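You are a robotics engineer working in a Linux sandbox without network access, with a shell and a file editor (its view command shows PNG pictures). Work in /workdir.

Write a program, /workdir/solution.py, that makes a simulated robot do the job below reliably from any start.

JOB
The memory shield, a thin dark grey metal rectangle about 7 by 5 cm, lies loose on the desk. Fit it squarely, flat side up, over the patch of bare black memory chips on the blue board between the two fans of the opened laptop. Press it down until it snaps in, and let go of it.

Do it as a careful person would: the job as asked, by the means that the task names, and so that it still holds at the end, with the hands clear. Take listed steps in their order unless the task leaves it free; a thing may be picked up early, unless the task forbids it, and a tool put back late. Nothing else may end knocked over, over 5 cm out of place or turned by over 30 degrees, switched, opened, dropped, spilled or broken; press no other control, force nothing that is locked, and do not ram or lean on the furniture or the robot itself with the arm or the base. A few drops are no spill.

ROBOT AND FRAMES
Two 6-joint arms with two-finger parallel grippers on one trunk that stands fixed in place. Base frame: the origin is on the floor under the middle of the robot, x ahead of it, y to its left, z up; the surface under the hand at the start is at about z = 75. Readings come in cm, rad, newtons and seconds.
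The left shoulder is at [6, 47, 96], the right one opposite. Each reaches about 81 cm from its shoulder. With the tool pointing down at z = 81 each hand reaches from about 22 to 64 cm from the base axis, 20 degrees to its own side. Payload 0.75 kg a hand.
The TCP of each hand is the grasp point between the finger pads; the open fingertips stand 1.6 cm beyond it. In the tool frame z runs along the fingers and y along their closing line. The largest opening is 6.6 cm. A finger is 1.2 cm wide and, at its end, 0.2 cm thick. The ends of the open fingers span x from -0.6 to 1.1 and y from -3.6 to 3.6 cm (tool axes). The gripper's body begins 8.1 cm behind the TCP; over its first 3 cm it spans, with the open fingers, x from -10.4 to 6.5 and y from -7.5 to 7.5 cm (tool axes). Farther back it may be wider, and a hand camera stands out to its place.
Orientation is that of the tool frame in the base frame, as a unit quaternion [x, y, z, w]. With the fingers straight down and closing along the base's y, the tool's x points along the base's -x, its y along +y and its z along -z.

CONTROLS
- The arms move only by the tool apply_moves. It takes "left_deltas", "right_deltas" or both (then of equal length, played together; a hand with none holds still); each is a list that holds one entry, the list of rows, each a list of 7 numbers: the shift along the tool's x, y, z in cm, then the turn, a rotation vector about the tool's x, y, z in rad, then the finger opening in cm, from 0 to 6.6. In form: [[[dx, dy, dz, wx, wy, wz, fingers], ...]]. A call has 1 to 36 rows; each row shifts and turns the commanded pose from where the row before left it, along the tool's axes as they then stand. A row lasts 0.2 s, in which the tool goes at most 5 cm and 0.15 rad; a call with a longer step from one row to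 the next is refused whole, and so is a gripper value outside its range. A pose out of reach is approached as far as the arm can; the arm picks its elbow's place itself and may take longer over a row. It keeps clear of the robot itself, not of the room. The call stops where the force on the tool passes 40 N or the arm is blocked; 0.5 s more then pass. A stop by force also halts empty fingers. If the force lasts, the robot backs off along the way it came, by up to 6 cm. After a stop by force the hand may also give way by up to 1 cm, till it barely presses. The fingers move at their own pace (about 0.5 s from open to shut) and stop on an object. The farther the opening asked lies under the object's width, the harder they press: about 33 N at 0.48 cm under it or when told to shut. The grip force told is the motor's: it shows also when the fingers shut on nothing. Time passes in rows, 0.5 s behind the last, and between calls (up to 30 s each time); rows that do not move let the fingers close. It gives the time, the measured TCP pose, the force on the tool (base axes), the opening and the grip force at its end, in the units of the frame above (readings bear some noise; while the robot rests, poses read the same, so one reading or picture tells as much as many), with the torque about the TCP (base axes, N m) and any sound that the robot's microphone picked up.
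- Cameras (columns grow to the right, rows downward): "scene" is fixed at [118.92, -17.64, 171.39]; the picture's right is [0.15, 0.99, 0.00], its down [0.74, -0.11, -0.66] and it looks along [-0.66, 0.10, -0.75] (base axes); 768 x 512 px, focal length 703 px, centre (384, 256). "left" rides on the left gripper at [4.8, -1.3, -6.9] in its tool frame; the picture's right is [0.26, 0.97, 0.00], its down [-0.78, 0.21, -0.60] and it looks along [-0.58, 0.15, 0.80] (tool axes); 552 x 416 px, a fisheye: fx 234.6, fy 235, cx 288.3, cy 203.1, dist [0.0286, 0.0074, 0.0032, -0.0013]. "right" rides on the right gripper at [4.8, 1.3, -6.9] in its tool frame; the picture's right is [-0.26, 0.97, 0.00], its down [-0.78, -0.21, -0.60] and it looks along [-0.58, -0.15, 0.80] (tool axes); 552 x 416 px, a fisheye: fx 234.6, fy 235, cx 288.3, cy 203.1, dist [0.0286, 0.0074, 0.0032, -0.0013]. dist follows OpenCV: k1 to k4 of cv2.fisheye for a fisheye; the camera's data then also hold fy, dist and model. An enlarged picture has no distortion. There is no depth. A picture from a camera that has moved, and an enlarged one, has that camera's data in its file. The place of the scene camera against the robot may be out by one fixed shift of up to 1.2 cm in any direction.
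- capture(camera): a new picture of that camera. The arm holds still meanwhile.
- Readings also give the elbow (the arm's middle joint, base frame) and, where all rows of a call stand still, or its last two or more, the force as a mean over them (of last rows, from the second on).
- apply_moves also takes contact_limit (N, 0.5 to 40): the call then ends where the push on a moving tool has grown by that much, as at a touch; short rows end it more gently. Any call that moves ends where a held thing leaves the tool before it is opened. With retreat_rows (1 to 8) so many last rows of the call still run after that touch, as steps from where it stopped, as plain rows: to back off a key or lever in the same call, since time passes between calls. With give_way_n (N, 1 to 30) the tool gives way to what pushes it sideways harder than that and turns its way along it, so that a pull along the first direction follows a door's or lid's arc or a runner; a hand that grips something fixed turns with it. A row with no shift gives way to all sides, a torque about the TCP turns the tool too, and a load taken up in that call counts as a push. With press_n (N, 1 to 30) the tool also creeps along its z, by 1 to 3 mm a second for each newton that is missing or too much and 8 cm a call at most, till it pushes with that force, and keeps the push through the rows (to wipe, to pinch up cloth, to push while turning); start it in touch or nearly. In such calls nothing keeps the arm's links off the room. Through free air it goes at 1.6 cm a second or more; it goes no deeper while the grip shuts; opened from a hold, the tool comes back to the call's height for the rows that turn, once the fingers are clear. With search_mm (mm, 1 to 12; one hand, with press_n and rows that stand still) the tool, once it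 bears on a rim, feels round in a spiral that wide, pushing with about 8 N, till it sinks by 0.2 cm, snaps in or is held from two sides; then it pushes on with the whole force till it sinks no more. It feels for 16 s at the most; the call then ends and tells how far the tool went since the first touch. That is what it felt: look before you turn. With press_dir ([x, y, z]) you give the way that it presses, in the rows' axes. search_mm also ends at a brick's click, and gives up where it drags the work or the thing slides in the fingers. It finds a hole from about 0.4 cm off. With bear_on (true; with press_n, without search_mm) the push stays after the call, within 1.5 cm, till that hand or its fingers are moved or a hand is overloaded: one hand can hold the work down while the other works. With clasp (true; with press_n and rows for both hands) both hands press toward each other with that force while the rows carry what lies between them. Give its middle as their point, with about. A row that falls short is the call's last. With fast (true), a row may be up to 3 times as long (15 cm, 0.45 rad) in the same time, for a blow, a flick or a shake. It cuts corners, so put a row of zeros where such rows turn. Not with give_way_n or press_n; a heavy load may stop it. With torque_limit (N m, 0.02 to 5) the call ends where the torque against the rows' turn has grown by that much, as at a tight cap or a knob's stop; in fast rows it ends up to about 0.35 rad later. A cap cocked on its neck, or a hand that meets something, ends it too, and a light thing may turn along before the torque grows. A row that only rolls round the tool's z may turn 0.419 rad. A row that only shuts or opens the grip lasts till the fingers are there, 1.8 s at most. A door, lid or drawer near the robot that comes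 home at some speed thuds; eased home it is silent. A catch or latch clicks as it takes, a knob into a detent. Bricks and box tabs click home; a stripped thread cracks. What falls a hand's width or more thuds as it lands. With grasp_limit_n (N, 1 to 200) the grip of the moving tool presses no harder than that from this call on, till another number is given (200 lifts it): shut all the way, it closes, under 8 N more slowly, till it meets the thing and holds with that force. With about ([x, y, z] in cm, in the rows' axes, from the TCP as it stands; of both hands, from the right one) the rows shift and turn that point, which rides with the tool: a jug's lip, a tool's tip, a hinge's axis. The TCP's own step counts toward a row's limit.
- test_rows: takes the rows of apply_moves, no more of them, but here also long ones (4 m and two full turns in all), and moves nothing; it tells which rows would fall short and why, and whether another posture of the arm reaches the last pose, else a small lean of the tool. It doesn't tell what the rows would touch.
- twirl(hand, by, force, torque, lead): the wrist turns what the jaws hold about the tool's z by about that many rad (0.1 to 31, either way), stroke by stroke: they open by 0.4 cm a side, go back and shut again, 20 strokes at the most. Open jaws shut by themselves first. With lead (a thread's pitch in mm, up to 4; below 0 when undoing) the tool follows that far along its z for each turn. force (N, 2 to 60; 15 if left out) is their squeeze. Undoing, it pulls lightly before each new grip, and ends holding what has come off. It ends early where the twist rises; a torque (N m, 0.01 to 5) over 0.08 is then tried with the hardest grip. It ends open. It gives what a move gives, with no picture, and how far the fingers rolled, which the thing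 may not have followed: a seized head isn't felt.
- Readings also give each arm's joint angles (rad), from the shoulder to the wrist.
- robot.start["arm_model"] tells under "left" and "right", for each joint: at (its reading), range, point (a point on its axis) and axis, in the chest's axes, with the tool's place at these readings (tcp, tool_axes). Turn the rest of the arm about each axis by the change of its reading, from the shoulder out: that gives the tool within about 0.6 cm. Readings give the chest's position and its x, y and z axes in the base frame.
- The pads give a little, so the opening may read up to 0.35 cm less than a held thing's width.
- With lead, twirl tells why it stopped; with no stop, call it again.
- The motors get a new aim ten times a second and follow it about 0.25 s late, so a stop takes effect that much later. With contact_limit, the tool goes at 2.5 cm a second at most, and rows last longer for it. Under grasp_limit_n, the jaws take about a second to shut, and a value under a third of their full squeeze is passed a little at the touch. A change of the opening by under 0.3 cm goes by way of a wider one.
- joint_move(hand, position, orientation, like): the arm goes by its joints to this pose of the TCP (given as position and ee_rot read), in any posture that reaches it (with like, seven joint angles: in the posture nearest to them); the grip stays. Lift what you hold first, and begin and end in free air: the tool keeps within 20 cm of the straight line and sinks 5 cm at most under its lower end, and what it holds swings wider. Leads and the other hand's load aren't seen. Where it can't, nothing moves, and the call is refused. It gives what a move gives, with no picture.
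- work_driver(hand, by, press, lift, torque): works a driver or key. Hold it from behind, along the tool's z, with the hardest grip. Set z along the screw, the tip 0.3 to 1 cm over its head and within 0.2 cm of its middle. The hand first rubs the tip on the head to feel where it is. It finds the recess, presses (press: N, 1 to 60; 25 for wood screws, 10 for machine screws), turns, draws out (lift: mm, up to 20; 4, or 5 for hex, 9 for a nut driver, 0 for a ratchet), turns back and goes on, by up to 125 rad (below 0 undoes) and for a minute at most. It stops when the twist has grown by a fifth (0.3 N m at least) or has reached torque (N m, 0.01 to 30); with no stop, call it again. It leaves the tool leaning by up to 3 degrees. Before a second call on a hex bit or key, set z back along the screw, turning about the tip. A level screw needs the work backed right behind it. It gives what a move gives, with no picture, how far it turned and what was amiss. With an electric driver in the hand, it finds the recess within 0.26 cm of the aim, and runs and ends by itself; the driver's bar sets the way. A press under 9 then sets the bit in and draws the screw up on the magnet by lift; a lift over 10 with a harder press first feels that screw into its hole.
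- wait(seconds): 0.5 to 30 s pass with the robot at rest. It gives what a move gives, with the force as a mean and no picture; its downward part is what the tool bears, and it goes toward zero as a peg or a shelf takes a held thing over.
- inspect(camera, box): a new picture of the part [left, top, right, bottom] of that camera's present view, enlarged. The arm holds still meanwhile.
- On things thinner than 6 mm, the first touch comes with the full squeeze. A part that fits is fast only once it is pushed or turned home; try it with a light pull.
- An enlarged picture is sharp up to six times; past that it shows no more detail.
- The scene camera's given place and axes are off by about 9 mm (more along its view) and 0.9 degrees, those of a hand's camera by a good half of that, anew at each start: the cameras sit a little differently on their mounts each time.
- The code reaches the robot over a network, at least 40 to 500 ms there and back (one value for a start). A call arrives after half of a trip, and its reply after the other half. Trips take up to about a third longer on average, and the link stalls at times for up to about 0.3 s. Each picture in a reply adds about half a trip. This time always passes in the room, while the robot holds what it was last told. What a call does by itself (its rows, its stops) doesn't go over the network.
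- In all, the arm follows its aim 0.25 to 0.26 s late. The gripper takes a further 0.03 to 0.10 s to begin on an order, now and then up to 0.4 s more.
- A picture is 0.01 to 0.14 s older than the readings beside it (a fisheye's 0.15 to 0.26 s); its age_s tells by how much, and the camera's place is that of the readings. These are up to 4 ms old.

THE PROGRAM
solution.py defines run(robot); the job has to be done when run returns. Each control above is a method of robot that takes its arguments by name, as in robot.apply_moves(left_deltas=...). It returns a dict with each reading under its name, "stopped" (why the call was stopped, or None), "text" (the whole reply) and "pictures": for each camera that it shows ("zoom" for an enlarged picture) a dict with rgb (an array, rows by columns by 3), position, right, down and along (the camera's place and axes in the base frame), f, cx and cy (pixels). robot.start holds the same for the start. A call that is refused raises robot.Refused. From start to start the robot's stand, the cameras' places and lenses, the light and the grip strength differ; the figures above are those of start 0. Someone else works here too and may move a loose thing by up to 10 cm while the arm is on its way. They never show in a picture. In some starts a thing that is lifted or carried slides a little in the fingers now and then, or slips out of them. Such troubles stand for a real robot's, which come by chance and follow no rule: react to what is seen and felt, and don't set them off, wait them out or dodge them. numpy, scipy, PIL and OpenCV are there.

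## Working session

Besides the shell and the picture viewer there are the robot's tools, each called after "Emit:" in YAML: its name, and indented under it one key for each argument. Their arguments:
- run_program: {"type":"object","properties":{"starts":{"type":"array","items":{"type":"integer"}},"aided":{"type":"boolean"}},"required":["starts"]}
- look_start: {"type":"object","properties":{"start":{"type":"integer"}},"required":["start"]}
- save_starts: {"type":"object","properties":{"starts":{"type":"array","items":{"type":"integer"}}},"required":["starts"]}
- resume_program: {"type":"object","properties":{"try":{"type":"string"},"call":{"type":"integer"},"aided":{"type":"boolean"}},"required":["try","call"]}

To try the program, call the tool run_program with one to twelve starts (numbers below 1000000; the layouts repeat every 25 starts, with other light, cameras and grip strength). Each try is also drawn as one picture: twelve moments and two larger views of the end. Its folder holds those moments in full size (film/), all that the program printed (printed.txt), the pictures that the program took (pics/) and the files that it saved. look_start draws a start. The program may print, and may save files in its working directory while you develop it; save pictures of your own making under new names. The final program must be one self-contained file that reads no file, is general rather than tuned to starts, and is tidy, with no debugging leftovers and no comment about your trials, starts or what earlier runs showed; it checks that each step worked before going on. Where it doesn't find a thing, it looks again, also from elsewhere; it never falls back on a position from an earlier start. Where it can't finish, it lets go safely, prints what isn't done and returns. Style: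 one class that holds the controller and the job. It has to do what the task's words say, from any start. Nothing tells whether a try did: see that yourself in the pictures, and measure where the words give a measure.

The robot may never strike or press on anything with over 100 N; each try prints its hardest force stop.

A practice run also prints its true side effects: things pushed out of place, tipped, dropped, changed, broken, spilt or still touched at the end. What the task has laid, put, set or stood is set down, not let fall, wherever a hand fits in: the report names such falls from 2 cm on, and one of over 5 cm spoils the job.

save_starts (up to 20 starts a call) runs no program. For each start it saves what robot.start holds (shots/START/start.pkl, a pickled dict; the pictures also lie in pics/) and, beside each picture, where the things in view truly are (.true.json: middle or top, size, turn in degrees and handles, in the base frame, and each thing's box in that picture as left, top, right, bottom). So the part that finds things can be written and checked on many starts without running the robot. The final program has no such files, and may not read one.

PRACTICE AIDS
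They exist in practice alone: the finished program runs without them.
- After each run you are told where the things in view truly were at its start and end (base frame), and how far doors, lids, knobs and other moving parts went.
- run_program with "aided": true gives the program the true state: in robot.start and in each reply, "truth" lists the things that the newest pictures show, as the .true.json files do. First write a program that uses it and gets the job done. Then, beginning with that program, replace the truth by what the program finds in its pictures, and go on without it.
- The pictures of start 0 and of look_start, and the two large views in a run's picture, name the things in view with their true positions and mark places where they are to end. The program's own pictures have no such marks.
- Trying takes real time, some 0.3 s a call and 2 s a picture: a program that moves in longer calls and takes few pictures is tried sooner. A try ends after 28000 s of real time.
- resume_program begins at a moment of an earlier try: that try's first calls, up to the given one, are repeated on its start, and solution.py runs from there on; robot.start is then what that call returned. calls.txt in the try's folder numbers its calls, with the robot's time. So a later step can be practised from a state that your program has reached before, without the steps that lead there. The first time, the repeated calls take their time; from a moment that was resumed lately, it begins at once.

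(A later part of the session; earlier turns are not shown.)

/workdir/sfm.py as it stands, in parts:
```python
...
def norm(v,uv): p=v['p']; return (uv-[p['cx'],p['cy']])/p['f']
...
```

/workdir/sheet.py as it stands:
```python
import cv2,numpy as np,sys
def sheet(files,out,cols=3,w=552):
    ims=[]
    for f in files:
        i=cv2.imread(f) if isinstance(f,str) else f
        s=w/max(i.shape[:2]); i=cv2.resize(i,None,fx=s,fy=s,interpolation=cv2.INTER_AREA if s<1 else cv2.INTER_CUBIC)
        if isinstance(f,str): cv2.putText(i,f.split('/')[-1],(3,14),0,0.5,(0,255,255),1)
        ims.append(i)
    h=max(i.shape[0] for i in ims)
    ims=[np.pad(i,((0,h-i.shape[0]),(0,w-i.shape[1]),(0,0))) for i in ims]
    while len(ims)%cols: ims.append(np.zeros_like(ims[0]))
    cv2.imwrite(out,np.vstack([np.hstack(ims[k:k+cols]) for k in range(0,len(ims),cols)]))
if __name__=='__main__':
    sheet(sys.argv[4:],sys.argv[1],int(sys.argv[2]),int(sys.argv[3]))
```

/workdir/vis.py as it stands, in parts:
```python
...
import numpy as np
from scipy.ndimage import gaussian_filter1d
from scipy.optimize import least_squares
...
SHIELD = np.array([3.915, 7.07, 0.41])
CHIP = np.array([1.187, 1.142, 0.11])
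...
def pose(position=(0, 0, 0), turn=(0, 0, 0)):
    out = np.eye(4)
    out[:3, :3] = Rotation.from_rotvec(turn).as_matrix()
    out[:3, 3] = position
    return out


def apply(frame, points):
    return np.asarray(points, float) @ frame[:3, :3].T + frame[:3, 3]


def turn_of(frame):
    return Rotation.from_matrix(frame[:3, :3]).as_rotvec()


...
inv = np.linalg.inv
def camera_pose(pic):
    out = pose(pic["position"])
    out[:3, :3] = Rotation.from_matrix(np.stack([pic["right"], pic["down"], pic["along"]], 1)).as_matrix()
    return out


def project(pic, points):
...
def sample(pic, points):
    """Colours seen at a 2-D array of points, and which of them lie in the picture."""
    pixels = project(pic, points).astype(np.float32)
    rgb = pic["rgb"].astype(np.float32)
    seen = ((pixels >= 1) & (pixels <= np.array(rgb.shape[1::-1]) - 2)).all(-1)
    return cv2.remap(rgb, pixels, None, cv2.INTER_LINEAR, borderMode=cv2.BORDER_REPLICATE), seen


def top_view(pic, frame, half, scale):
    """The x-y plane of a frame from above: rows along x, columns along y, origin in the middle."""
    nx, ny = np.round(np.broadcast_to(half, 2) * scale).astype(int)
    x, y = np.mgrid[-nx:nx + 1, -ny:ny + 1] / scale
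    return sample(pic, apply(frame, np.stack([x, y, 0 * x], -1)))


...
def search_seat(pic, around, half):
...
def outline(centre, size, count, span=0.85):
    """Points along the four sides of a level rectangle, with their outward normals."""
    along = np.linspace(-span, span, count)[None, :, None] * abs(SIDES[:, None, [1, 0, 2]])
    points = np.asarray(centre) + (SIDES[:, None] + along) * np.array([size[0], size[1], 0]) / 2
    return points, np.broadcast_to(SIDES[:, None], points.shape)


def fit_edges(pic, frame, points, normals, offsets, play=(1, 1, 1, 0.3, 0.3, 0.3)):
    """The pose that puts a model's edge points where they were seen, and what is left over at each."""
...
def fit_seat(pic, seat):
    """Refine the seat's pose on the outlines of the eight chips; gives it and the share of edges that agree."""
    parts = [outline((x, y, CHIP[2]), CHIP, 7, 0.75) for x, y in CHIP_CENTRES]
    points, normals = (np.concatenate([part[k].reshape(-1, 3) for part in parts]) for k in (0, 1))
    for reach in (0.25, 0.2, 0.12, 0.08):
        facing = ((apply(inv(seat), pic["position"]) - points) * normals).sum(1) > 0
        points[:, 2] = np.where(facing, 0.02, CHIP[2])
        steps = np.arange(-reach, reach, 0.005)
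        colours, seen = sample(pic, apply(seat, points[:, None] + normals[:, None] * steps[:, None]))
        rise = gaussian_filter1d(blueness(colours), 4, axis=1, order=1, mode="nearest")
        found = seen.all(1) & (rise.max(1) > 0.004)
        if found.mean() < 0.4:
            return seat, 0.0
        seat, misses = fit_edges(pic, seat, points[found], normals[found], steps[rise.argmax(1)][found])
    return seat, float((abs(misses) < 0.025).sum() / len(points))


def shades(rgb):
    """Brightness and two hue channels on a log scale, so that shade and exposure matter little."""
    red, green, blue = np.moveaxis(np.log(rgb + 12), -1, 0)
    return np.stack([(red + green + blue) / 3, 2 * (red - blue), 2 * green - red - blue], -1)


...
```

View /workdir/v/a.png

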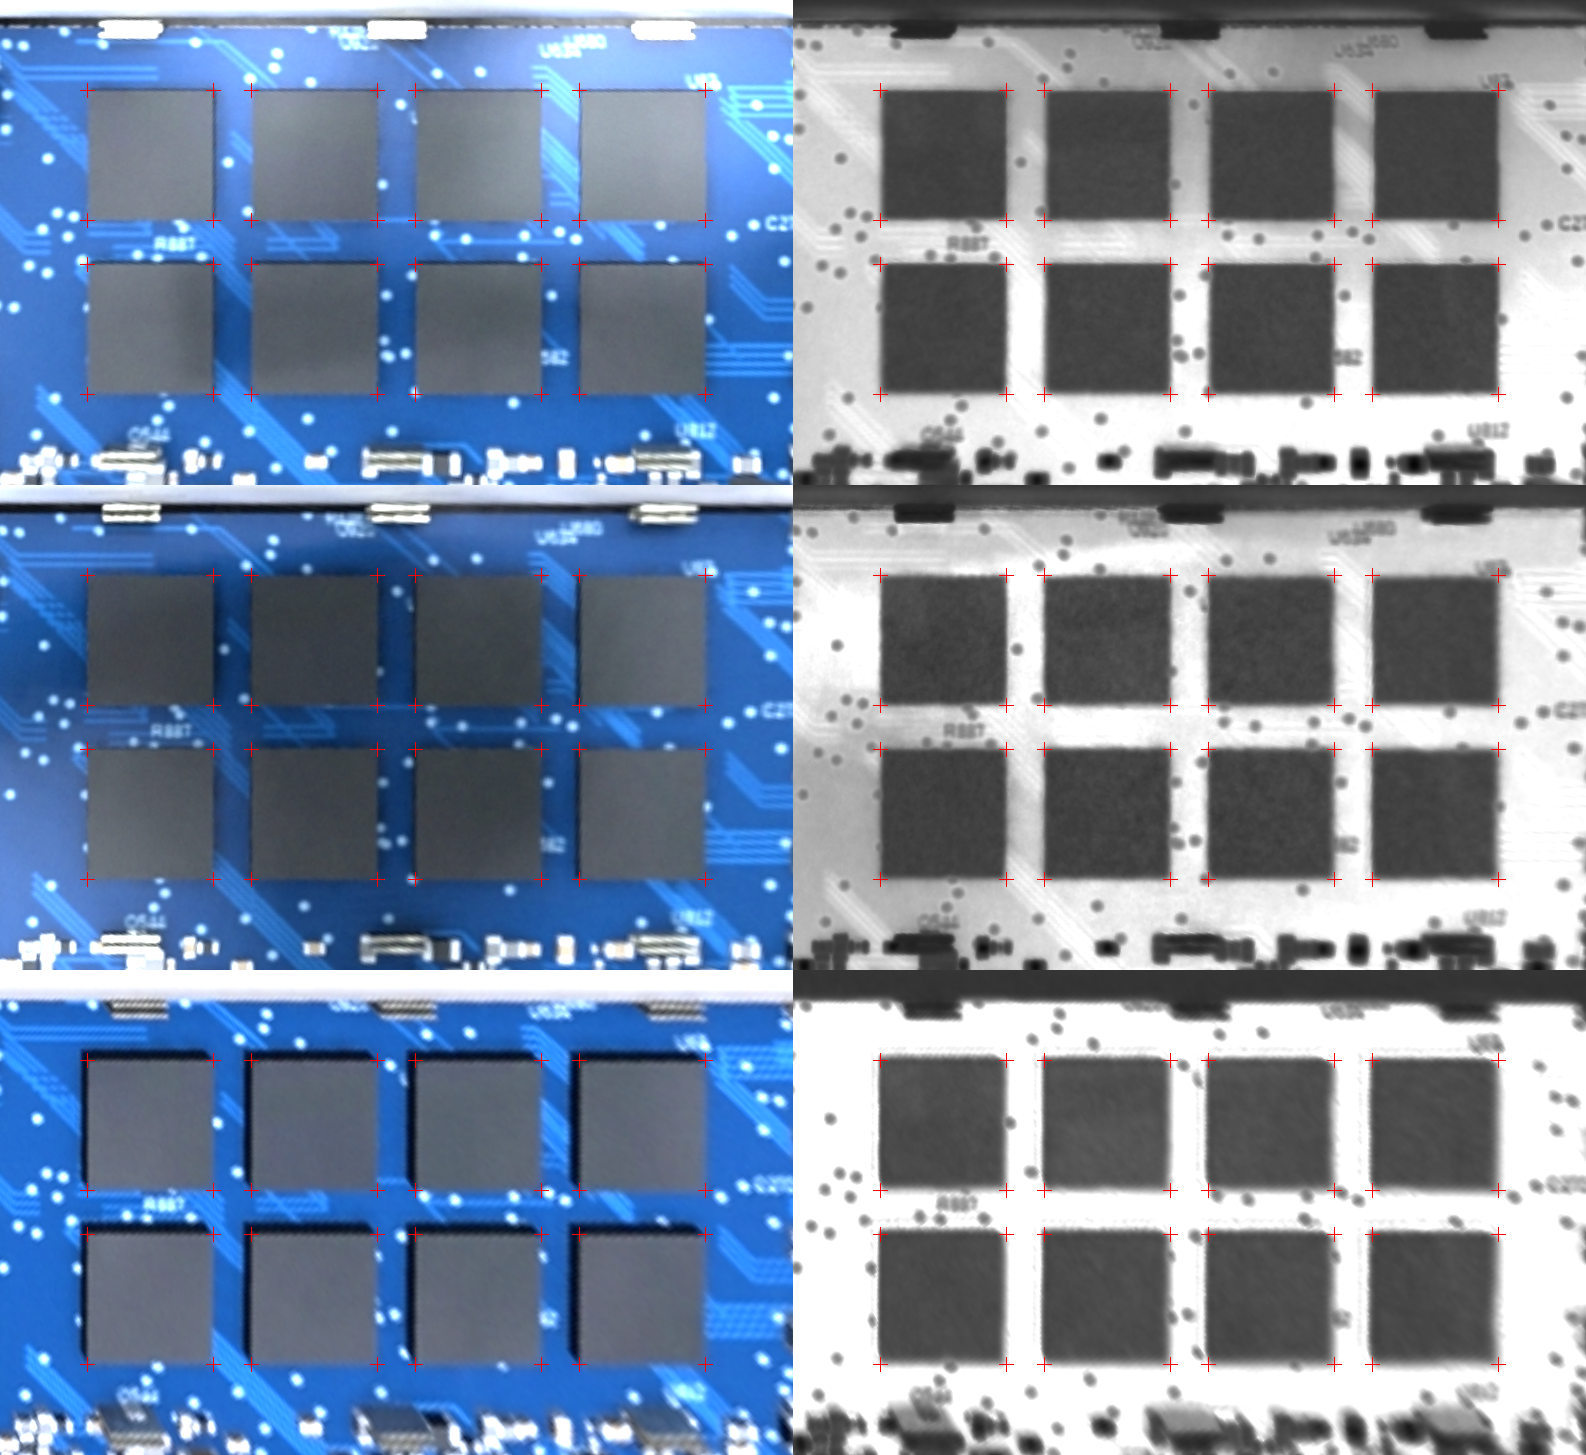

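```bash
cd /workdir; python3 - <<'E'
s=open('vis.py').read()
s=s.replace("""        facing = ((apply(inv(seat), pic["position"]) - points) * normals).sum(1) > 0
        points[:, 2] = np.where(facing, 0.02, CHIP[2])
""","")
s+='''

def trace_side(pic, shield, points, normal, reach):
    """Offsets of the innermost sharp straight edge near one side of the shield, and where it shows."""
    step = 0.01
    steps = np.arange(-reach - 0.1, reach + 0.1, step)
    spread = np.linspace(-0.5, 0.5, 5)[:, None] * (points[1] - points[0])
    strip = points[:, None, None] + spread[:, None] + normal * steps[:, None]
    colours, seen = sample(pic, apply(shield, strip.reshape(-1, len(steps), 3)))
    tones = shades(colours.reshape(len(points), 5, -1, 3).mean(1))
    slope = np.linalg.norm(gaussian_filter1d(tones, 1.5, axis=1, order=1), axis=2) / step
    slope *= seen.reshape(len(points), 5, -1).all(1)
    sharp = np.clip(slope - gaussian_filter1d(slope, 10, axis=1), 0, None)
    support = sharp / (sharp + 0.7)
    rows, share = np.arange(len(points)), np.linspace(-1, 1, len(points))
    middles = np.arange(10, len(steps) - 10)
    skews = np.arange(-0.7 * reach, 0.7 * reach, step) / step
    lines = np.clip(np.round(middles[:, None, None] + skews[:, None] * share).astype(int), 3, len(steps) - 4)
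    scores = support[rows, lines].mean(2)
    best = scores.max(1)
    peaks = np.flatnonzero((best >= maximum_filter1d(best, 5)) & (best > 0.8 * best.max()))
    if not len(peaks):
        return np.zeros(len(points)), np.zeros(len(points), bool)
    near = lines[peaks[0], scores[peaks[0]].argmax()][:, None] + np.arange(-3, 4)
    weights = sharp[rows[:, None], near] ** 2 + 1e-9
    return (steps[near] * weights).sum(1) / weights.sum(1), weights.max(1) > 0.3 ** 2


def fit_shield(pic, shield, reaches=(0.5, 0.25, 0.12), play=(1, 1, 1, 0.2, 0.2, 0.3)):
    """Refine the pose of the shield's top face; gives it and each side's share of edge that agrees."""
    points, normals = outline((0, 0, 0), SHIELD, 30, 0.92)
    agree = np.zeros(points.shape[:2], bool)
    for reach in reaches:
        offsets, found = map(np.array, zip(*(trace_side(pic, shield, p, n[0], reach) for p, n in zip(points, normals))))
        if found.mean() < 0.3:
            return shield, np.zeros(4)
        shield, misses = fit_edges(pic, shield, points[found], normals[found], offsets[found], play)
        agree[:] = False
        agree[found] = abs(misses) < 0.025
    return shield, agree.mean(1)
'''
s=s.replace("import gaussian_filter1d","import gaussian_filter1d, maximum_filter1d")
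open('vis.py','w').write(s)
E
python3 - <<'E'
import pickle,time
from vis import *
cams,X=pickle.load(open('cams3.pkl','rb'))
np.set_printoptions(suppress=True)
for p in cams:
    if p['f']>900: continue
    T,q=fit_seat(p,pose((0.1,-0.08,0.1),(0.01,0.02,0.02)))
    s=f"{p['name']} {round(p['f'])} {T[:3,3].round(3)} {np.degrees(turn_of(T)).round(2)} {round(q,2)}".ljust(75)
    S=pose((-8.695,-1.023,-0.724))
    if top_view(p,S,(1.9,3.5),3)[1].mean()>0.8:
        t=time.time()
        T,q=fit_shield(p,S@pose((0.15,-0.1,0.1),(0.02,0.03,0.03))); T=inv(S)@T
        s+=f"{T[:3,3].round(3)} {np.degrees(turn_of(T)).round(2)} {q.round(2)} {time.time()-t:.2f}"
    print(s)
E
```

```text
005_start2:3 460 [ 0.004  0.003 -0.022] [-0.44  0.25 -0.17] 0.95           
005_start2:8 480 [ 0.003  0.004 -0.009] [-0.18  0.17 -0.15] 0.99           
005_start2:13 532 [ 0.004 -0.005  0.008] [ 0.02  0.54 -0.04] 0.95          
005_start2:18 488 [ 0.002  0.001 -0.012] [ 0.23  0.32 -0.03] 0.96          
005_start2:23 533 [ 0.002 -0.021 -0.004] [ 0.09  0.12 -0.01] 0.85          
005_start2:29 494 [-0.001 -0.008 -0.051] [-0.54 -0.19 -0.07] 0.97          
005_start2:34 468 [ 0.001 -0.001 -0.008] [-0.07  0.04 -0.08] 0.99          
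005_start2:41 399 [-0.014 -0.007  0.006] [-0.3  -0.53 -0.29] 0.55          [-0.006 -0.022  0.051] [-0.18 -0.2  -0.1 ] [1. 1. 1. 1.] 0.10
005_start2:44 391 [ 0.017  0.007 -0.035] [-0.16 -0.71 -0.25] 0.55          [-0.005 -0.02   0.038] [-0.03 -0.26 -0.09] [1. 1. 1. 1.] 0.10
005_start2:47 405 [ 0.1  -0.08  0.1 ] [0.57 1.15 1.15] 0.0                 [-0.004 -0.02   0.028] [-0.1  -0.11 -0.11] [1.   0.97 1.   1.  ] 0.10
006_start1:3 334 [ 0.001 -0.002 -0.008] [-0.75  0.35 -0.3 ] 0.91           [ 0.009  0.007 -0.004] [-0.2  -0.29 -0.05] [1.   0.27 0.67 1.  ] 0.10
006_start1:4 788 [ 0.002  0.003 -0.004] [-0.26  0.03 -0.16] 0.99           
006_start1:7 335 [-0.004 -0.007 -0.029] [-0.36 -0.03 -0.41] 0.84           
006_start1:8 796 [-0.02   0.004 -0.004] [-0.11 -1.07 -0.15] 0.8            
006_start1:11 335 [-0.018 -0.027  0.016] [-0.42 -0.23 -0.38] 0.83          [ 0.002 -0.035  0.047] [-0.17  0.28 -0.05] [1.   0.87 1.   0.8 ] 0.10
006_start1:12 777 [-0.034 -0.019  0.03 ] [-0.22 -0.37 -0.28] 0.98          
006_start1:15 335 [-0.04  -0.001  0.038] [-0.24 -0.47 -0.13] 0.76          [-0.023 -0.068  0.052] [-0.09 -0.02  0.15] [1. 1. 1. 1.] 0.09
006_start1:16 758 [-0.075 -0.059  0.054] [-0.2  -0.32 -0.37] 0.82          
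006_start1:19 335 [-0.033 -0.036 -0.014] [-0.01 -0.26 -0.39] 0.76          [-0.03  -0.059  0.026] [ 0.13  0.2  -0.11] [1. 1. 1. 1.] 0.09
006_start1:20 766 [-0.074 -0.075  0.053] [-0.18 -0.43 -0.2 ] 0.81          
006_start1:23 333 [-0.022 -0.024  0.046] [-0.4   0.63 -0.21] 0.88          [ 0.015 -0.011  0.046] [-0.33 -0.06 -0.11] [1.   0.57 1.   0.23] 0.11
006_start1:24 710 [-0.016 -0.009  0.02 ] [-0.08 -0.19 -0.19] 0.98          
006_start1:27 335 [ 0.001 -0.002  0.004] [-0.35  0.42 -0.17] 0.84          [ 0.03  -0.004  0.034] [ 0.15  0.91 -0.13] [1. 1. 1. 1.] 0.10
006_start1:28 632 [-0.005  0.001  0.008] [-0.08  0.12 -0.07] 0.97          
006_start1:31 334 [ 0.001 -0.022  0.019] [-0.16  0.11 -0.07] 0.87          [ 0.048 -0.049  0.072] [-0.23  0.25 -0.01] [1. 1. 1. 1.] 0.09
006_start1:32 692 [-0.008 -0.019  0.019] [-0.03  0.14 -0.09] 0.97          
006_start1:35 330 [-0.001 -0.006 -0.006] [-0.6   0.46 -0.28] 0.88          
006_start1:36 769 [ 0.001  0.004 -0.003] [-0.23 -0.03 -0.15] 0.99          
006_start1:39 327 [-0.004 -0.011 -0.026] [-0.09 -0.34 -0.15] 0.82          [-0.03  0.05  0.05] [-0.12 -0.04 -0.13] [1. 1. 1. 1.] 0.09
006_start1:40 703 [-0.047  0.031  0.027] [ 0.09 -0.44  0.03] 0.93          
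006_start1:43 327 [-0.018 -0.    -0.012] [-0.   -0.35 -0.02] 0.82          [-0.028  0.048  0.046] [-0.13 -0.06 -0.14] [1. 1. 1. 1.] 0.09
006_start1:44 703 [-0.042  0.029  0.023] [ 0.05 -0.45  0.01] 0.93          
006_start1:47 335 [ 0.015 -0.015 -0.046] [-0.04 -0.1  -0.23] 0.88          [-0.006  0.058  0.041] [-0.01 -0.06 -0.08] [1. 1. 1. 1.] 0.09
006_start1:48 677 [-0.012  0.019  0.004] [ 0.01 -0.3  -0.09] 0.97          
006_start1:53 334 [-0.049 -0.024  0.051] [-0.46  0.04 -0.36] 0.83          [ 0.015 -0.017 -0.003] [0.8  0.82 0.13] [1.   0.37 1.   0.8 ] 0.11
006_start1:54 767 [-0.032 -0.002  0.025] [-0.09 -0.58 -0.23] 0.87          
006_start1:57 335 [-0.043  0.01   0.004] [ 0.14 -0.47  0.08] 0.75          [-0.004  0.009 -0.001] [-0.19 -0.03 -0.16] [1. 1. 1. 1.] 0.09
006_start1:58 751 [-0.073  0.041  0.041] [ 0.16 -0.72  0.25] 0.82          
006_start1:61 333 [ 0.075 -0.215 -0.245] [-0.86  0.44 -0.51] 0.72          [0.018 0.024 0.034] [ 0.5   0.01 -0.11] [1. 1. 1. 1.] 0.09
006_start1:62 655 [ 0.028 -0.066 -0.092] [-0.48  0.08 -0.28] 0.97          
006_start1:65 334 [-0.004 -0.005 -0.036] [-0.12 -0.16 -0.06] 0.92          [0.071 0.057 0.079] [ 0.25  0.06 -0.04] [1. 1. 1. 1.] 0.09
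006_start1:66 580 [ 0.    -0.008 -0.034] [-0.42 -0.03 -0.06] 0.97          
```

```bash
cd /workdir; cat > ctl.py <<'E'


import pickle
np.set_printoptions(suppress=True, precision=3, linewidth=200)
DOWN = pose(turn=(0, np.pi, 0))


def show(T):
    return f"{T[:3,3].round(3)} {np.degrees(turn_of(T)).round(2)}"


class Ex:
    def __init__(self, robot):
        self.robot = robot; self.state = robot.start; self.log = []
        self.opening = {h: 6.6 if robot.start[h+'_finger_force'] < 3 else 0 for h in ('left', 'right')}
        self.aim = {h: self.tool(h) for h in ('left', 'right')}
        self.bias = np.eye(4)

    def tool(self, hand='right'):
        return pose(self.state[hand + '_position'], Rotation.from_quat(self.state[hand + '_ee_rot']).as_rotvec())

    def save(self):
        pickle.dump(self.log, open('log.pkl', 'wb'))

    def play(self, aims, hand='right', opening=None, **kw):
        if opening is not None: self.opening[hand] = opening
        rows = []; at = self.aim[hand]
        for aim in aims:
            d = inv(at) @ aim
            rows.append([float(v) for v in (*d[:3, 3], *turn_of(d), self.opening[hand])]); at = aim
        rep = self.state = self.robot.apply_moves(**{hand + '_deltas': [rows]}, **kw)
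        self.aim[hand] = at
        extra = [l for l in rep['text'].split('\n') if not l.startswith(('left_', 'right_', 'time', 'chest', 'right joints', 'left joints'))]
        if rep['stopped'] or 'out of reach' in rep['text']: self.aim[hand] = self.tool(hand)
        self.log.append(('move', rep, at))
        print('  move', hand, 'lag', (self.aim[hand][:3, 3] - self.tool(hand)[:3, 3]).round(2), 'at', rep[hand + '_position'], 'F', rep[hand + '_force'], 'w', rep[hand + '_grip_width'], rep[hand+'_finger_force'], extra or '')
        return rep

    def path(self, start, end, step=2.5):
        turn = turn_of(inv(start) @ end)
        n = int(np.ceil(max(np.linalg.norm(end[:3, 3] - start[:3, 3]) / step, np.linalg.norm(turn) / 0.12, 1)))
        out = []
        for k in range(1, n + 1):
            T = start @ pose(turn=turn * k / n); T[:3, 3] = start[:3, 3] + (end[:3, 3] - start[:3, 3]) * k / n
            out.append(T)
        return out

    def go(self, aim, hand='right', step=2.5, still=1, **kw):
        return self.play(self.path(self.aim[hand], aim, step) + [aim] * still, hand, **kw)

    def joints(self, hand='right'):
        return np.array(self.state[hand + '_joint angles'])[[0, 1, 3, 4, 5, 6]]

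    def fk(self, q, hand='right'):
        m = self.model[hand]; idx = [0, 1, 3, 4, 5, 6]
        T = np.eye(4); axes = []; pts = []
        for a, p, d in zip(np.array(m['axis'])[idx], np.array(m['point'])[idx], q - np.array(m['at'])[idx]):
            axes.append(T[:3, :3] @ a); pts.append(apply(T, p))
            T = T @ pose(p, a * d) @ pose(-p)
        E = pose(m['tcp']); E[:3, :3] = Rotation.from_matrix(np.array(m['tool_axes']).T).as_matrix()
        T = T @ E
        J = np.array([np.r_[np.cross(a, T[:3, 3] - p), a] for a, p in zip(axes, pts)]).T
        return pose((0, 0, 96)) @ T, J

    def look(self, cam='right', tag='cap'):
        rep = self.robot.capture(camera=cam); self.log.append((tag, rep, self.tool()))
        return rep['pictures'][cam]

    def zoom(self, box, cam='right', tag='zoom'):
        rep = self.robot.inspect(camera=cam, box=[int(round(b)) for b in box]); self.log.append((tag, rep, self.tool()))
        return rep['pictures']['zoom']

    def zoom_on(self, pic, point, half, cam='right', tag='zoom'):
        H, W = pic['rgb'].shape[:2]
        u, v = project(pic, point); h = half if cam != 'scene' else half * 2 / 3
        u = np.clip(u, half, W - half); v = np.clip(v, h, H - h)
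        return self.zoom([u - half, v - h, u + half, v + h], cam, tag)
E
cat vis.py ctl.py > solution.py; cat >> solution.py <<'E'

def run(robot):
    e = Ex(robot); e.model = robot.start['arm_model']
    sc = robot.start['pictures']['scene']
    q, seat = search_seat(sc, (45, 0), 25)
    print(q, show(seat))
    T = e.aim['left'].copy(); T[:3, 3] = [30, 28, 102]; e.go(T, 'left')
    grip = pose(turn=(0, 0, -np.pi / 2)) @ DOWN
    e.go(seat @ pose((0, 0, 6.5)) @ grip, still=3)
    pic = e.look()
    q, seat = search_seat(pic, seat[:2, 3], 8)
    z = e.zoom_on(pic, seat[:3, 3], 80)
    seat, q = fit_seat(z, seat); print('seat', q, show(seat))
    e.go(pose((-9, -1, 0)) @ e.aim['right'], still=3)
    for w in (6.6, 5.2, 3.9, 2.0, 0.0):
        e.go(e.aim['right'], opening=w, still=4)
        pic = e.look(tag='fing')
        e.zoom([180, 60, 400, 280], tag='fing')
        for s in (-1, 1):
            e.zoom_on(pic, apply(e.tool(), (0, s * w / 2, 1.4)), 46, tag='fing')
            if w == 0: break
    e.go(e.aim['right'], opening=6.6, still=4)
    # annealing test
    centre = e.aim['right']
    band = np.array([0.005, 0.028, 0.02, 0.008, 0.012, 0.008])
    rng = np.random.default_rng(0)
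    for k in range(16):
        e.go(pose(rng.normal(0, 1, 3)) @ centre)
        J = e.fk(e.joints())[1]
        aims = e.path(e.aim['right'], centre)
        amps = np.linspace(1.5, 0.5, 9) if k < 8 else np.linspace(1.5, 0.3, 16)
        for i, a in enumerate(amps):
            d = J @ (band * a * (-1) ** i * np.array([1, 1, -1, 1, 1, 1]))
            T = pose(turn=d[3:]) @ centre; T[:3, 3] = centre[:3, 3] + d[:3]
            aims += [T, T] if k < 8 else [T]
        print('anneal'); e.play(aims + [centre]); print(e.joints())
    e.save()
E
```

```text
(no output)
```

Emit:
run_program:
  starts: [2]
  aided: true

```text
start 2: the program ran to its end; ended at 114 s after 62 calls; force stops 0; side effects: none; picture: runs/007_start2/film.png
truly, at the start (base frame, cm): opened laptop middle [51.9, -2.0, 76.1], turned 90.0 degrees; left laptop fan middle [45.1, -10.8, 76.4], turned to -0.0 degrees (shut 0.0, open 360.0); wireless card middle [49.1, -11.7, 76.2], turned 90.0 degrees; right laptop fan middle [45.0, 10.7, 76.4], turned to -0.0 degrees (shut 0.0, open 360.0); memory shield middle [35.0, -2.0, 75.2], turned -90.0 degrees; laptop battery middle [39.7, -39.4, 75.3], turned -166.0 degrees; opened laptop's lid middle [52.0, -2.0, 75.2], turned to -0.0 degrees (shut 0.0, open 130.0); drive's plug middle [44.7, -47.1, 75.4], turned -180.0 degrees; touchpad module middle [58.8, -0.1, 76.0], turned 90.0 degrees; drive lead middle [55.1, -47.2, 75.4]; adapter's barrel plug middle [50.3, -53.1, 78.5], turned 0.0 degrees; USB cable middle [58.7, -47.2, 76.8]; grey parts tray middle [69.4, -34.5, 75.9], turned -90.0 degrees
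truly, at the end (base frame, cm): opened laptop middle [51.9, -2.0, 76.1], turned 90.0 degrees; memory shield middle [35.0, -2.0, 75.2], turned -90.0 degrees; left laptop fan middle [45.1, -10.8, 76.4], turned to -0.0 degrees (shut 0.0, open 360.0); right laptop fan middle [45.0, 10.7, 76.4], turned to -0.0 degrees (shut 0.0, open 360.0); wireless card middle [49.1, -11.7, 76.2], turned 90.0 degrees; opened laptop's lid middle [52.0, -2.0, 75.2], turned to -0.0 degrees (shut 0.0, open 130.0); tiny screw middle [55.3, -4.4, 75.9], turned 90.0 degrees; touchpad module middle [58.8, -0.1, 76.0], turned 90.0 degrees; laptop battery middle [39.7, -39.4, 75.3], turned -166.0 degrees; precision screwdriver middle [75.0, -6.5, 75.9], turned -90.0 degrees
truly, parts that move: left laptop fan turns from 0 (shut) to 360 (open) degrees: -0 at the start, -0 to -0 on the way, -0 at the end; right laptop fan turns from 0 (shut) to 360 (open) degrees: -0 at the start, -0 to -0 on the way, -0 at the end; opened laptop's lid turns from 0 (shut) to 130 (open) degrees: -0 at the start, -0 to -0 on the way, -0 at the end
1 0.14 0.55] at [35.69, -2.74, 82.08] F [3.5, 6.2, -0.5] w 6.59 0.1 
[ 0.983  0.791  1.148 -0.005  1.213  2.559]
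  move right lag [-0.16  0.23 -0.23] at [36.27, -1.79, 82.73] F [-12.6, -21.4, 0.3] w 6.59 0.0 
anneal
  move right lag [0.11 0.34 0.77] at [35.59, -2.94, 81.86] F [4.0, 4.3, -1.5] w 6.59 0.1 
[ 0.981  0.789  1.159 -0.003  1.208  2.55 ]
  move right lag [0.32 0.25 0.74] at [36.75, -3.52, 82.24] F [-9.8, -12.3, -3.5] w 6.59 0.2 
anneal
  move right lag [-0.02  0.26  0.58] at [35.72, -2.86, 82.05] F [-3.9, -7.0, -2.4] w 6.59 0.0 
[ 0.981  0.792  1.145 -0.009  1.22   2.56 ]
  move right lag [ 0.06  0.22 -0.33] at [36.54, -2.73, 82.22] F [-10.3, -13.7, 2.1] w 6.59 0.0 
anneal
  move right lag [0.02 0.32 0.77] at [35.68, -2.92, 81.86] F [2.2, 4.3, -1.9] w 6.59 0.1 
[ 0.981  0.796  1.147 -0.007  1.218  2.552]
  move right lag [-0.08  0.36  1.48] at [34.86, -3.42, 81.37] F [14.2, 20.9, -4.5] w 6.59 0.2 
anneal
  move right lag [-0.13  0.04  0.5 ] at [35.83, -2.64, 82.13] F [5.8, 11.4, -0.1] w 6.59 0.1 
[ 0.981  0.794  1.14  -0.007  1.215  2.553]
  move right lag [-0.14  0.35  1.5 ] at [34.83, -3.16, 80.97] F [14.7, 20.7, -4.8] w 6.59 0.1 
anneal
  move right lag [-0.06  0.09  0.57] at [35.76, -2.69, 82.06] F [-0.4, 2.2, -1.9] w 6.59 0.2 
[ 0.981  0.792  1.145 -0.005  1.211  2.553]
  move right lag [0.   0.19 0.21] at [36.24, -2.58, 82.78] F [-12.0, -16.1, -1.4] w 6.59 0.1 
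anneal
  move right lag [-0.09  0.23  0.68] at [35.79, -2.83, 81.95] F [8.6, 13.5, -0.7] w 6.59 0.0 
[ 0.981  0.792  1.15  -0.007  1.21   2.555]
  move right lag [-0.14  0.3   1.48] at [35.19, -3.03, 81.93] F [14.9, 19.4, -4.6] w 6.59 0.1 
anneal
  move right lag [-0.1   0.32  0.74] at [35.8, -2.92, 81.89] F [6.6, 9.1, -1.6] w 6.59 0.1 
[ 0.981  0.792  1.152 -0.01   1.211  2.555]
  move right lag [0.32 0.37 1.58] at [36.87, -4.23, 82.56] F [5.9, 10.0, -6.8] w 6.59 0.0 
anneal
  move right lag [-0.06  0.17  0.48] at [35.76, -2.77, 82.15] F [3.2, 5.5, -0.6] w 6.59 0.0 
[ 0.981  0.789  1.148 -0.007  1.211  2.553]
  move right lag [-0.03  0.18 -0.26] at [37.08, -2.0, 83.15] F [-15.9, -21.5, 0.7] w 6.59 0.2 
anneal
  move right lag [-0.01  0.17  0.82] at [35.71, -2.77, 81.81] F [-0.1, 0.4, -2.2] w 6.59 0.1 
[ 0.983  0.798  1.147 -0.007  1.21   2.555]
  move right lag [-0.02  0.36  0.42] at [35.41, -1.5, 84.17] F [-10.3, -17.4, -3.5] w 6.59 0.1 
anneal
  move right lag [-0.06  0.25  0.74] at [35.76, -2.85, 81.89] F [-5.8, -9.5, -3.5] w 6.59 0.1 
[ 0.981  0.798  1.143 -0.009  1.22   2.555]
```

```bash
cd /workdir; head -40 runs/007_start2/printed.txt; python3 - <<'E'
import pickle
from sheet import sheet
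L=pickle.load(open('runs/007_start2/log.pkl','rb'))
ims=[list(r['pictures'].values())[0]['rgb'] for t,r,_ in L if t=='fing']
import numpy as np
ims=[(255*(i[...,::-1]/255.)**0.6).astype(np.uint8) for i in ims]
sheet([ims[i] for i in (1,2,3,9,10,11,13,17,18)],'v/a.png',3,552)
E
```

```text
0.8464674353599548 [44.7  -1.6  76.13] [0. 0. 0.]
  move left lag [-0.01  0.11  0.28] at [30.01, 27.89, 101.72] F [10.3, -9.8, 5.2] w 6.57 0.1 
  move right lag [-0.3   0.16 -0.21] at [45.0, -1.76, 82.84] F [-20.5, -24.8, -1.8] w 6.59 0.0 
seat 0.9821428571428571 [43.423 -0.912 76.359] [ 0.97  2.38 -3.3 ]
  move right lag [0.06 0.33 1.72] at [35.64, -2.93, 80.91] F [14.5, 21.3, -4.0] w 6.59 0.1 
  move right lag [0.08 0.34 1.7 ] at [35.62, -2.94, 80.93] F [12.9, 19.5, -4.3] w 6.59 0.1 
  move right lag [0.08 0.33 1.69] at [35.62, -2.93, 80.94] F [14.5, 19.8, -4.6] w 5.19 0.0 
  move right lag [0.11 0.38 1.73] at [35.59, -2.98, 80.9] F [13.2, 20.1, -3.9] w 3.92 0.0 
  move right lag [0.12 0.46 1.67] at [35.58, -3.06, 80.96] F [7.9, 11.2, -5.2] w 2.02 0.1 
  move right lag [0.1  0.44 1.62] at [35.6, -3.04, 81.01] F [6.6, 11.0, -4.3] w 0.01 25.9 
  move right lag [0.14 0.41 1.53] at [35.56, -3.01, 81.1] F [5.8, 7.7, -4.9] w 6.59 0.1 
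  move right lag [0.39 0.45 1.99] at [35.44, -3.18, 81.28] F [-0.8, 0.1, -8.2] w 6.59 0.1 
anneal
  move right lag [0.01 0.13 0.71] at [35.69, -2.73, 81.92] F [9.4, 14.3, -1.1] w 6.59 0.0 
[ 0.983  0.796  1.143 -0.007  1.215  2.559]
  move right lag [0.14 0.18 1.52] at [35.66, -3.32, 81.47] F [13.3, 22.1, -4.5] w 6.59 0.1 
anneal
  move right lag [0.02 0.33 0.85] at [35.68, -2.93, 81.78] F [-2.2, -2.9, -1.4] w 6.59 0.0 
[ 0.979  0.796  1.15  -0.005  1.215  2.553]
  move right lag [-0.08  0.11 -0.13] at [37.08, -1.76, 82.06] F [-15.1, -20.7, 0.9] w 6.59 0.0 
anneal
  move right lag [-0.01  0.24  0.73] at [35.71, -2.84, 81.9] F [6.9, 10.6, -1.5] w 6.59 0.0 
[ 0.979  0.794  1.15  -0.003  1.213  2.557]
  move right lag [-0.12  0.34  1.44] at [34.55, -3.56, 81.23] F [14.2, 20.6, -4.8] w 6.59 0.0 
anneal
  move right lag [0.04 0.21 0.62] at [35.66, -2.81, 82.01] F [-2.2, -1.3, -0.4] w 6.59 0.0 
[ 0.983  0.791  1.15  -0.007  1.211  2.559]
  move right lag [-0.11  0.4   1.53] at [33.48, -3.22, 79.85] F [13.5, 19.6, -4.9] w 6.59 0.1 
anneal
  move right lag [0.05 0.21 0.64] at [35.65, -2.81, 81.99] F [-0.6, -1.4, -0.8] w 6.59 0.0 
[ 0.981  0.791  1.154 -0.005  1.21   2.553]
  move right lag [-0.08  0.34  1.47] at [35.05, -3.48, 80.84] F [14.8, 20.8, -4.9] w 6.59 0.1 
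anneal
  move right lag [0.01 0.14 0.55] at [35.69, -2.74, 82.08] F [3.5, 6.2, -0.5] w 6.59 0.1 
[ 0.983  0.791  1.148 -0.005  1.213  2.559]
  move right lag [-0.16  0.23 -0.23] at [36.27, -1.79, 82.73] F [-12.6, -21.4, 0.3] w 6.59 0.0 
anneal
  move right lag [0.11 0.34 0.77] at [35.59, -2.94, 81.86] F [4.0, 4.3, -1.5] w 6.59 0.1 
[ 0.981  0.789  1.159 -0.003  1.208  2.55 ]
  move right lag [0.32 0.25 0.74] at [36.75, -3.52, 82.24] F [-9.8, -12.3, -3.5] w 6.59 0.2 
```

View /workdir/v/a.png

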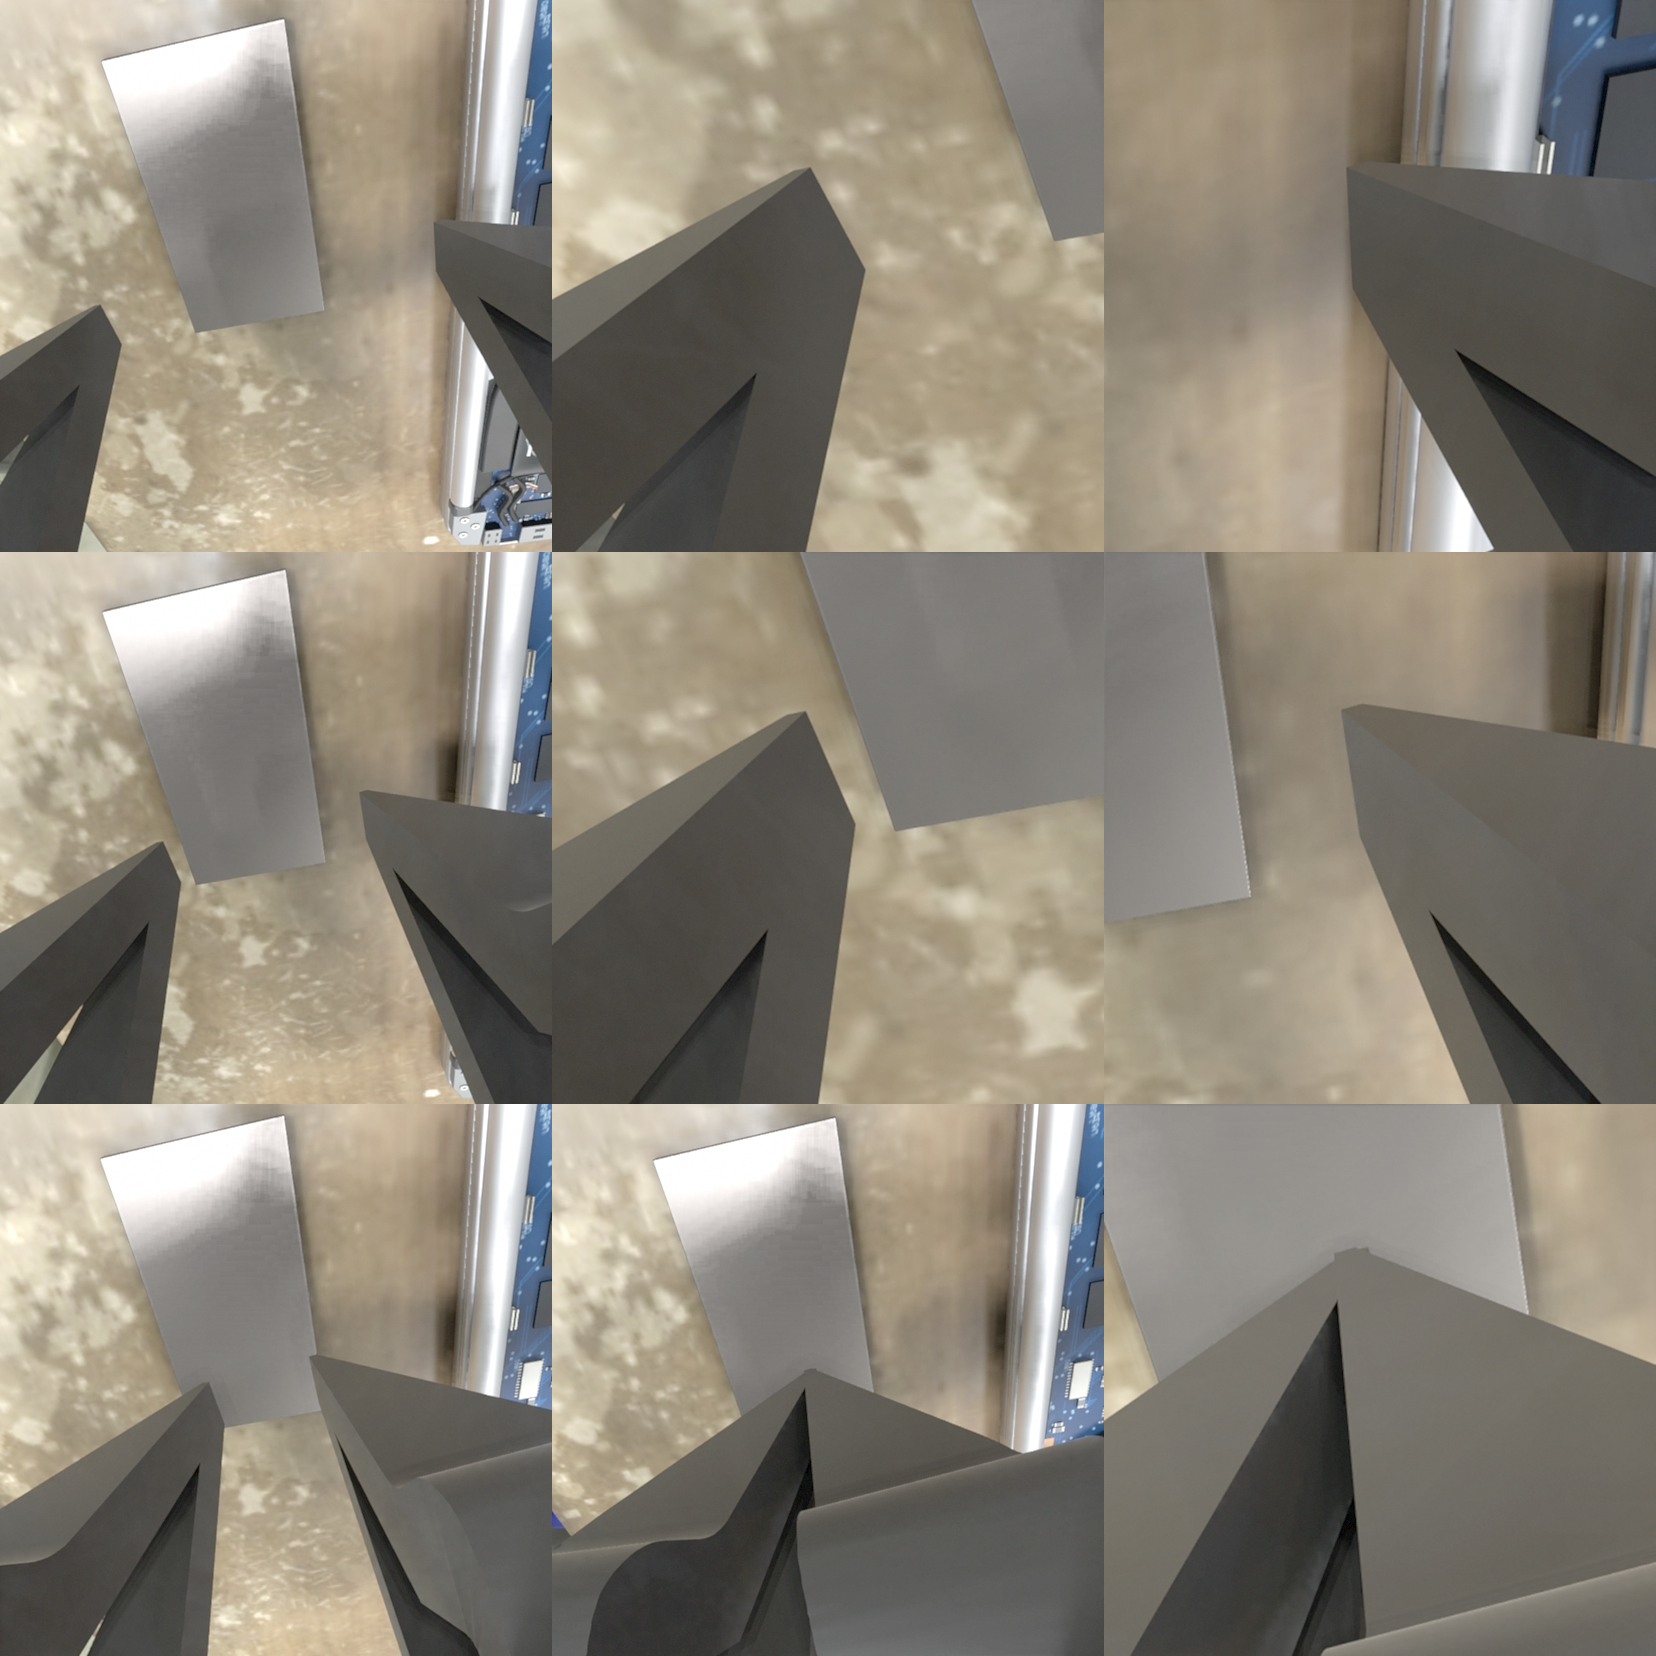

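```bash
cd /workdir; cat > t_f.py <<'E'
import pickle
from vis import *
np.set_printoptions(suppress=True,precision=3)
L=pickle.load(open('runs/007_start2/log.pkl','rb'))
F=[(list(r['pictures'].values())[0],T) for t,r,T in L if t=='fing']
def ray(p,uv): 
    d=camera_pose(p)[:3,:3]@[(uv[0]-p['cx'])/p['f'],(uv[1]-p['cy'])/p['f'],1]; return d/np.linalg.norm(d)
for p,T in F[:3]: print((inv(T)@camera_pose(p)))
obs=[(2,-1,6.59,(258,168),(313,268),(0,302),(254,551)),(3,1,6.59,(243,167),(249,288),(551,180),(389,551)),(10,-1,3.92,(254,160),(303,273),(0,302),(267,551)),(11,1,3.92,(238,158),(256,283),(551,194),(368,551))]
for k in (3,4):
    def res(x):
        r=[]
        for o in obs:
            p,T=F[o[0]]; P=np.array([x[0],x[1]+o[1]*(o[2]/2+x[3]),x[2]]); r+=list(project(p,apply(T,P))-o[k])
        return r
    s=least_squares(res,[0,0,1.6,0]); print(s.x,s.fun.round(1))
    s=least_squares(lambda x:res([*x,0]),[0,0,1.6]); print(s.x,s.fun.round(1))
E
python3 t_f.py
```

```text
[[-0.256 -0.775 -0.579  4.702]
 [ 0.967 -0.205 -0.153  1.327]
 [ 0.    -0.598  0.801 -6.911]
 [ 0.     0.     0.     1.   ]]
[[-0.255 -0.775 -0.579  4.702]
 [ 0.967 -0.205 -0.153  1.317]
 [ 0.    -0.598  0.801 -6.911]
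 [ 0.     0.     0.     1.   ]]
[[-0.255 -0.775 -0.579  4.692]
 [ 0.967 -0.205 -0.153  1.317]
 [ 0.    -0.598  0.801 -6.911]
 [ 0.     0.     0.     1.   ]]
[ 0.985  0.072  1.521 -0.033] [-1.5  0.6 -1.   1.9  0.8 -2.6  1.4  0.1]
[0.94  0.057 1.623] [-0.7  0.4 -1.8  2.2 -0.4 -2.3  2.8 -0.2]
[-0.009  0.06   1.545 -0.032] [-1.4  2.1 -1.5  1.   1.  -3.2  1.7  0.3]
[-0.064  0.046  1.643] [-0.7  1.9 -2.3  1.1 -0.2 -2.9  2.9  0. ]
```

```bash
cd /workdir; cat vis.py ctl.py > solution.py; cat >> solution.py <<'E'

def ik(e, T, q):
    q = q.copy()
    for _ in range(10):
        F, J = e.fk(q)
        q += np.linalg.solve(J, np.r_[T[:3, 3] - F[:3, 3], turn_of(T @ inv(F))])
    return q

def run(robot):
    e = Ex(robot); e.model = robot.start['arm_model']
    e.aim['right'][:3, :3] = DOWN[:3, :3]
    sh = [t for t in robot.start['truth'] if t['name'] == 'memory shield'][0]['centre']
    T = e.aim['left'].copy(); T[:3, 3] = [30, 28, 102]; e.go(T, 'left')
    grip = pose(turn=(0, 0, -np.pi / 2)) @ DOWN
    data = []
    for dx, dy in ((0, 0), (8.7, 1)):
        e.go(pose((sh[0] + dx, sh[1] + dy, 82)) @ grip, still=3)
        c = ik(e, e.aim['right'], e.joints())
        step = np.array([0.001, 0.004, 0.003, 0.002, 0.002, 0.002])
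        for s in [-5, -5] + [1] * 20 + [-1] * 20 + [4] * 5 + [-4] * 5 + [10]:
            c = c + s * step
            e.play([e.fk(c)[0]])
            data.append((dx, c, e.joints(), e.tool(), e.state['time_s']))
    pickle.dump(data, open('ramp.pkl', 'wb'))
E
```

```text
(no output)
```

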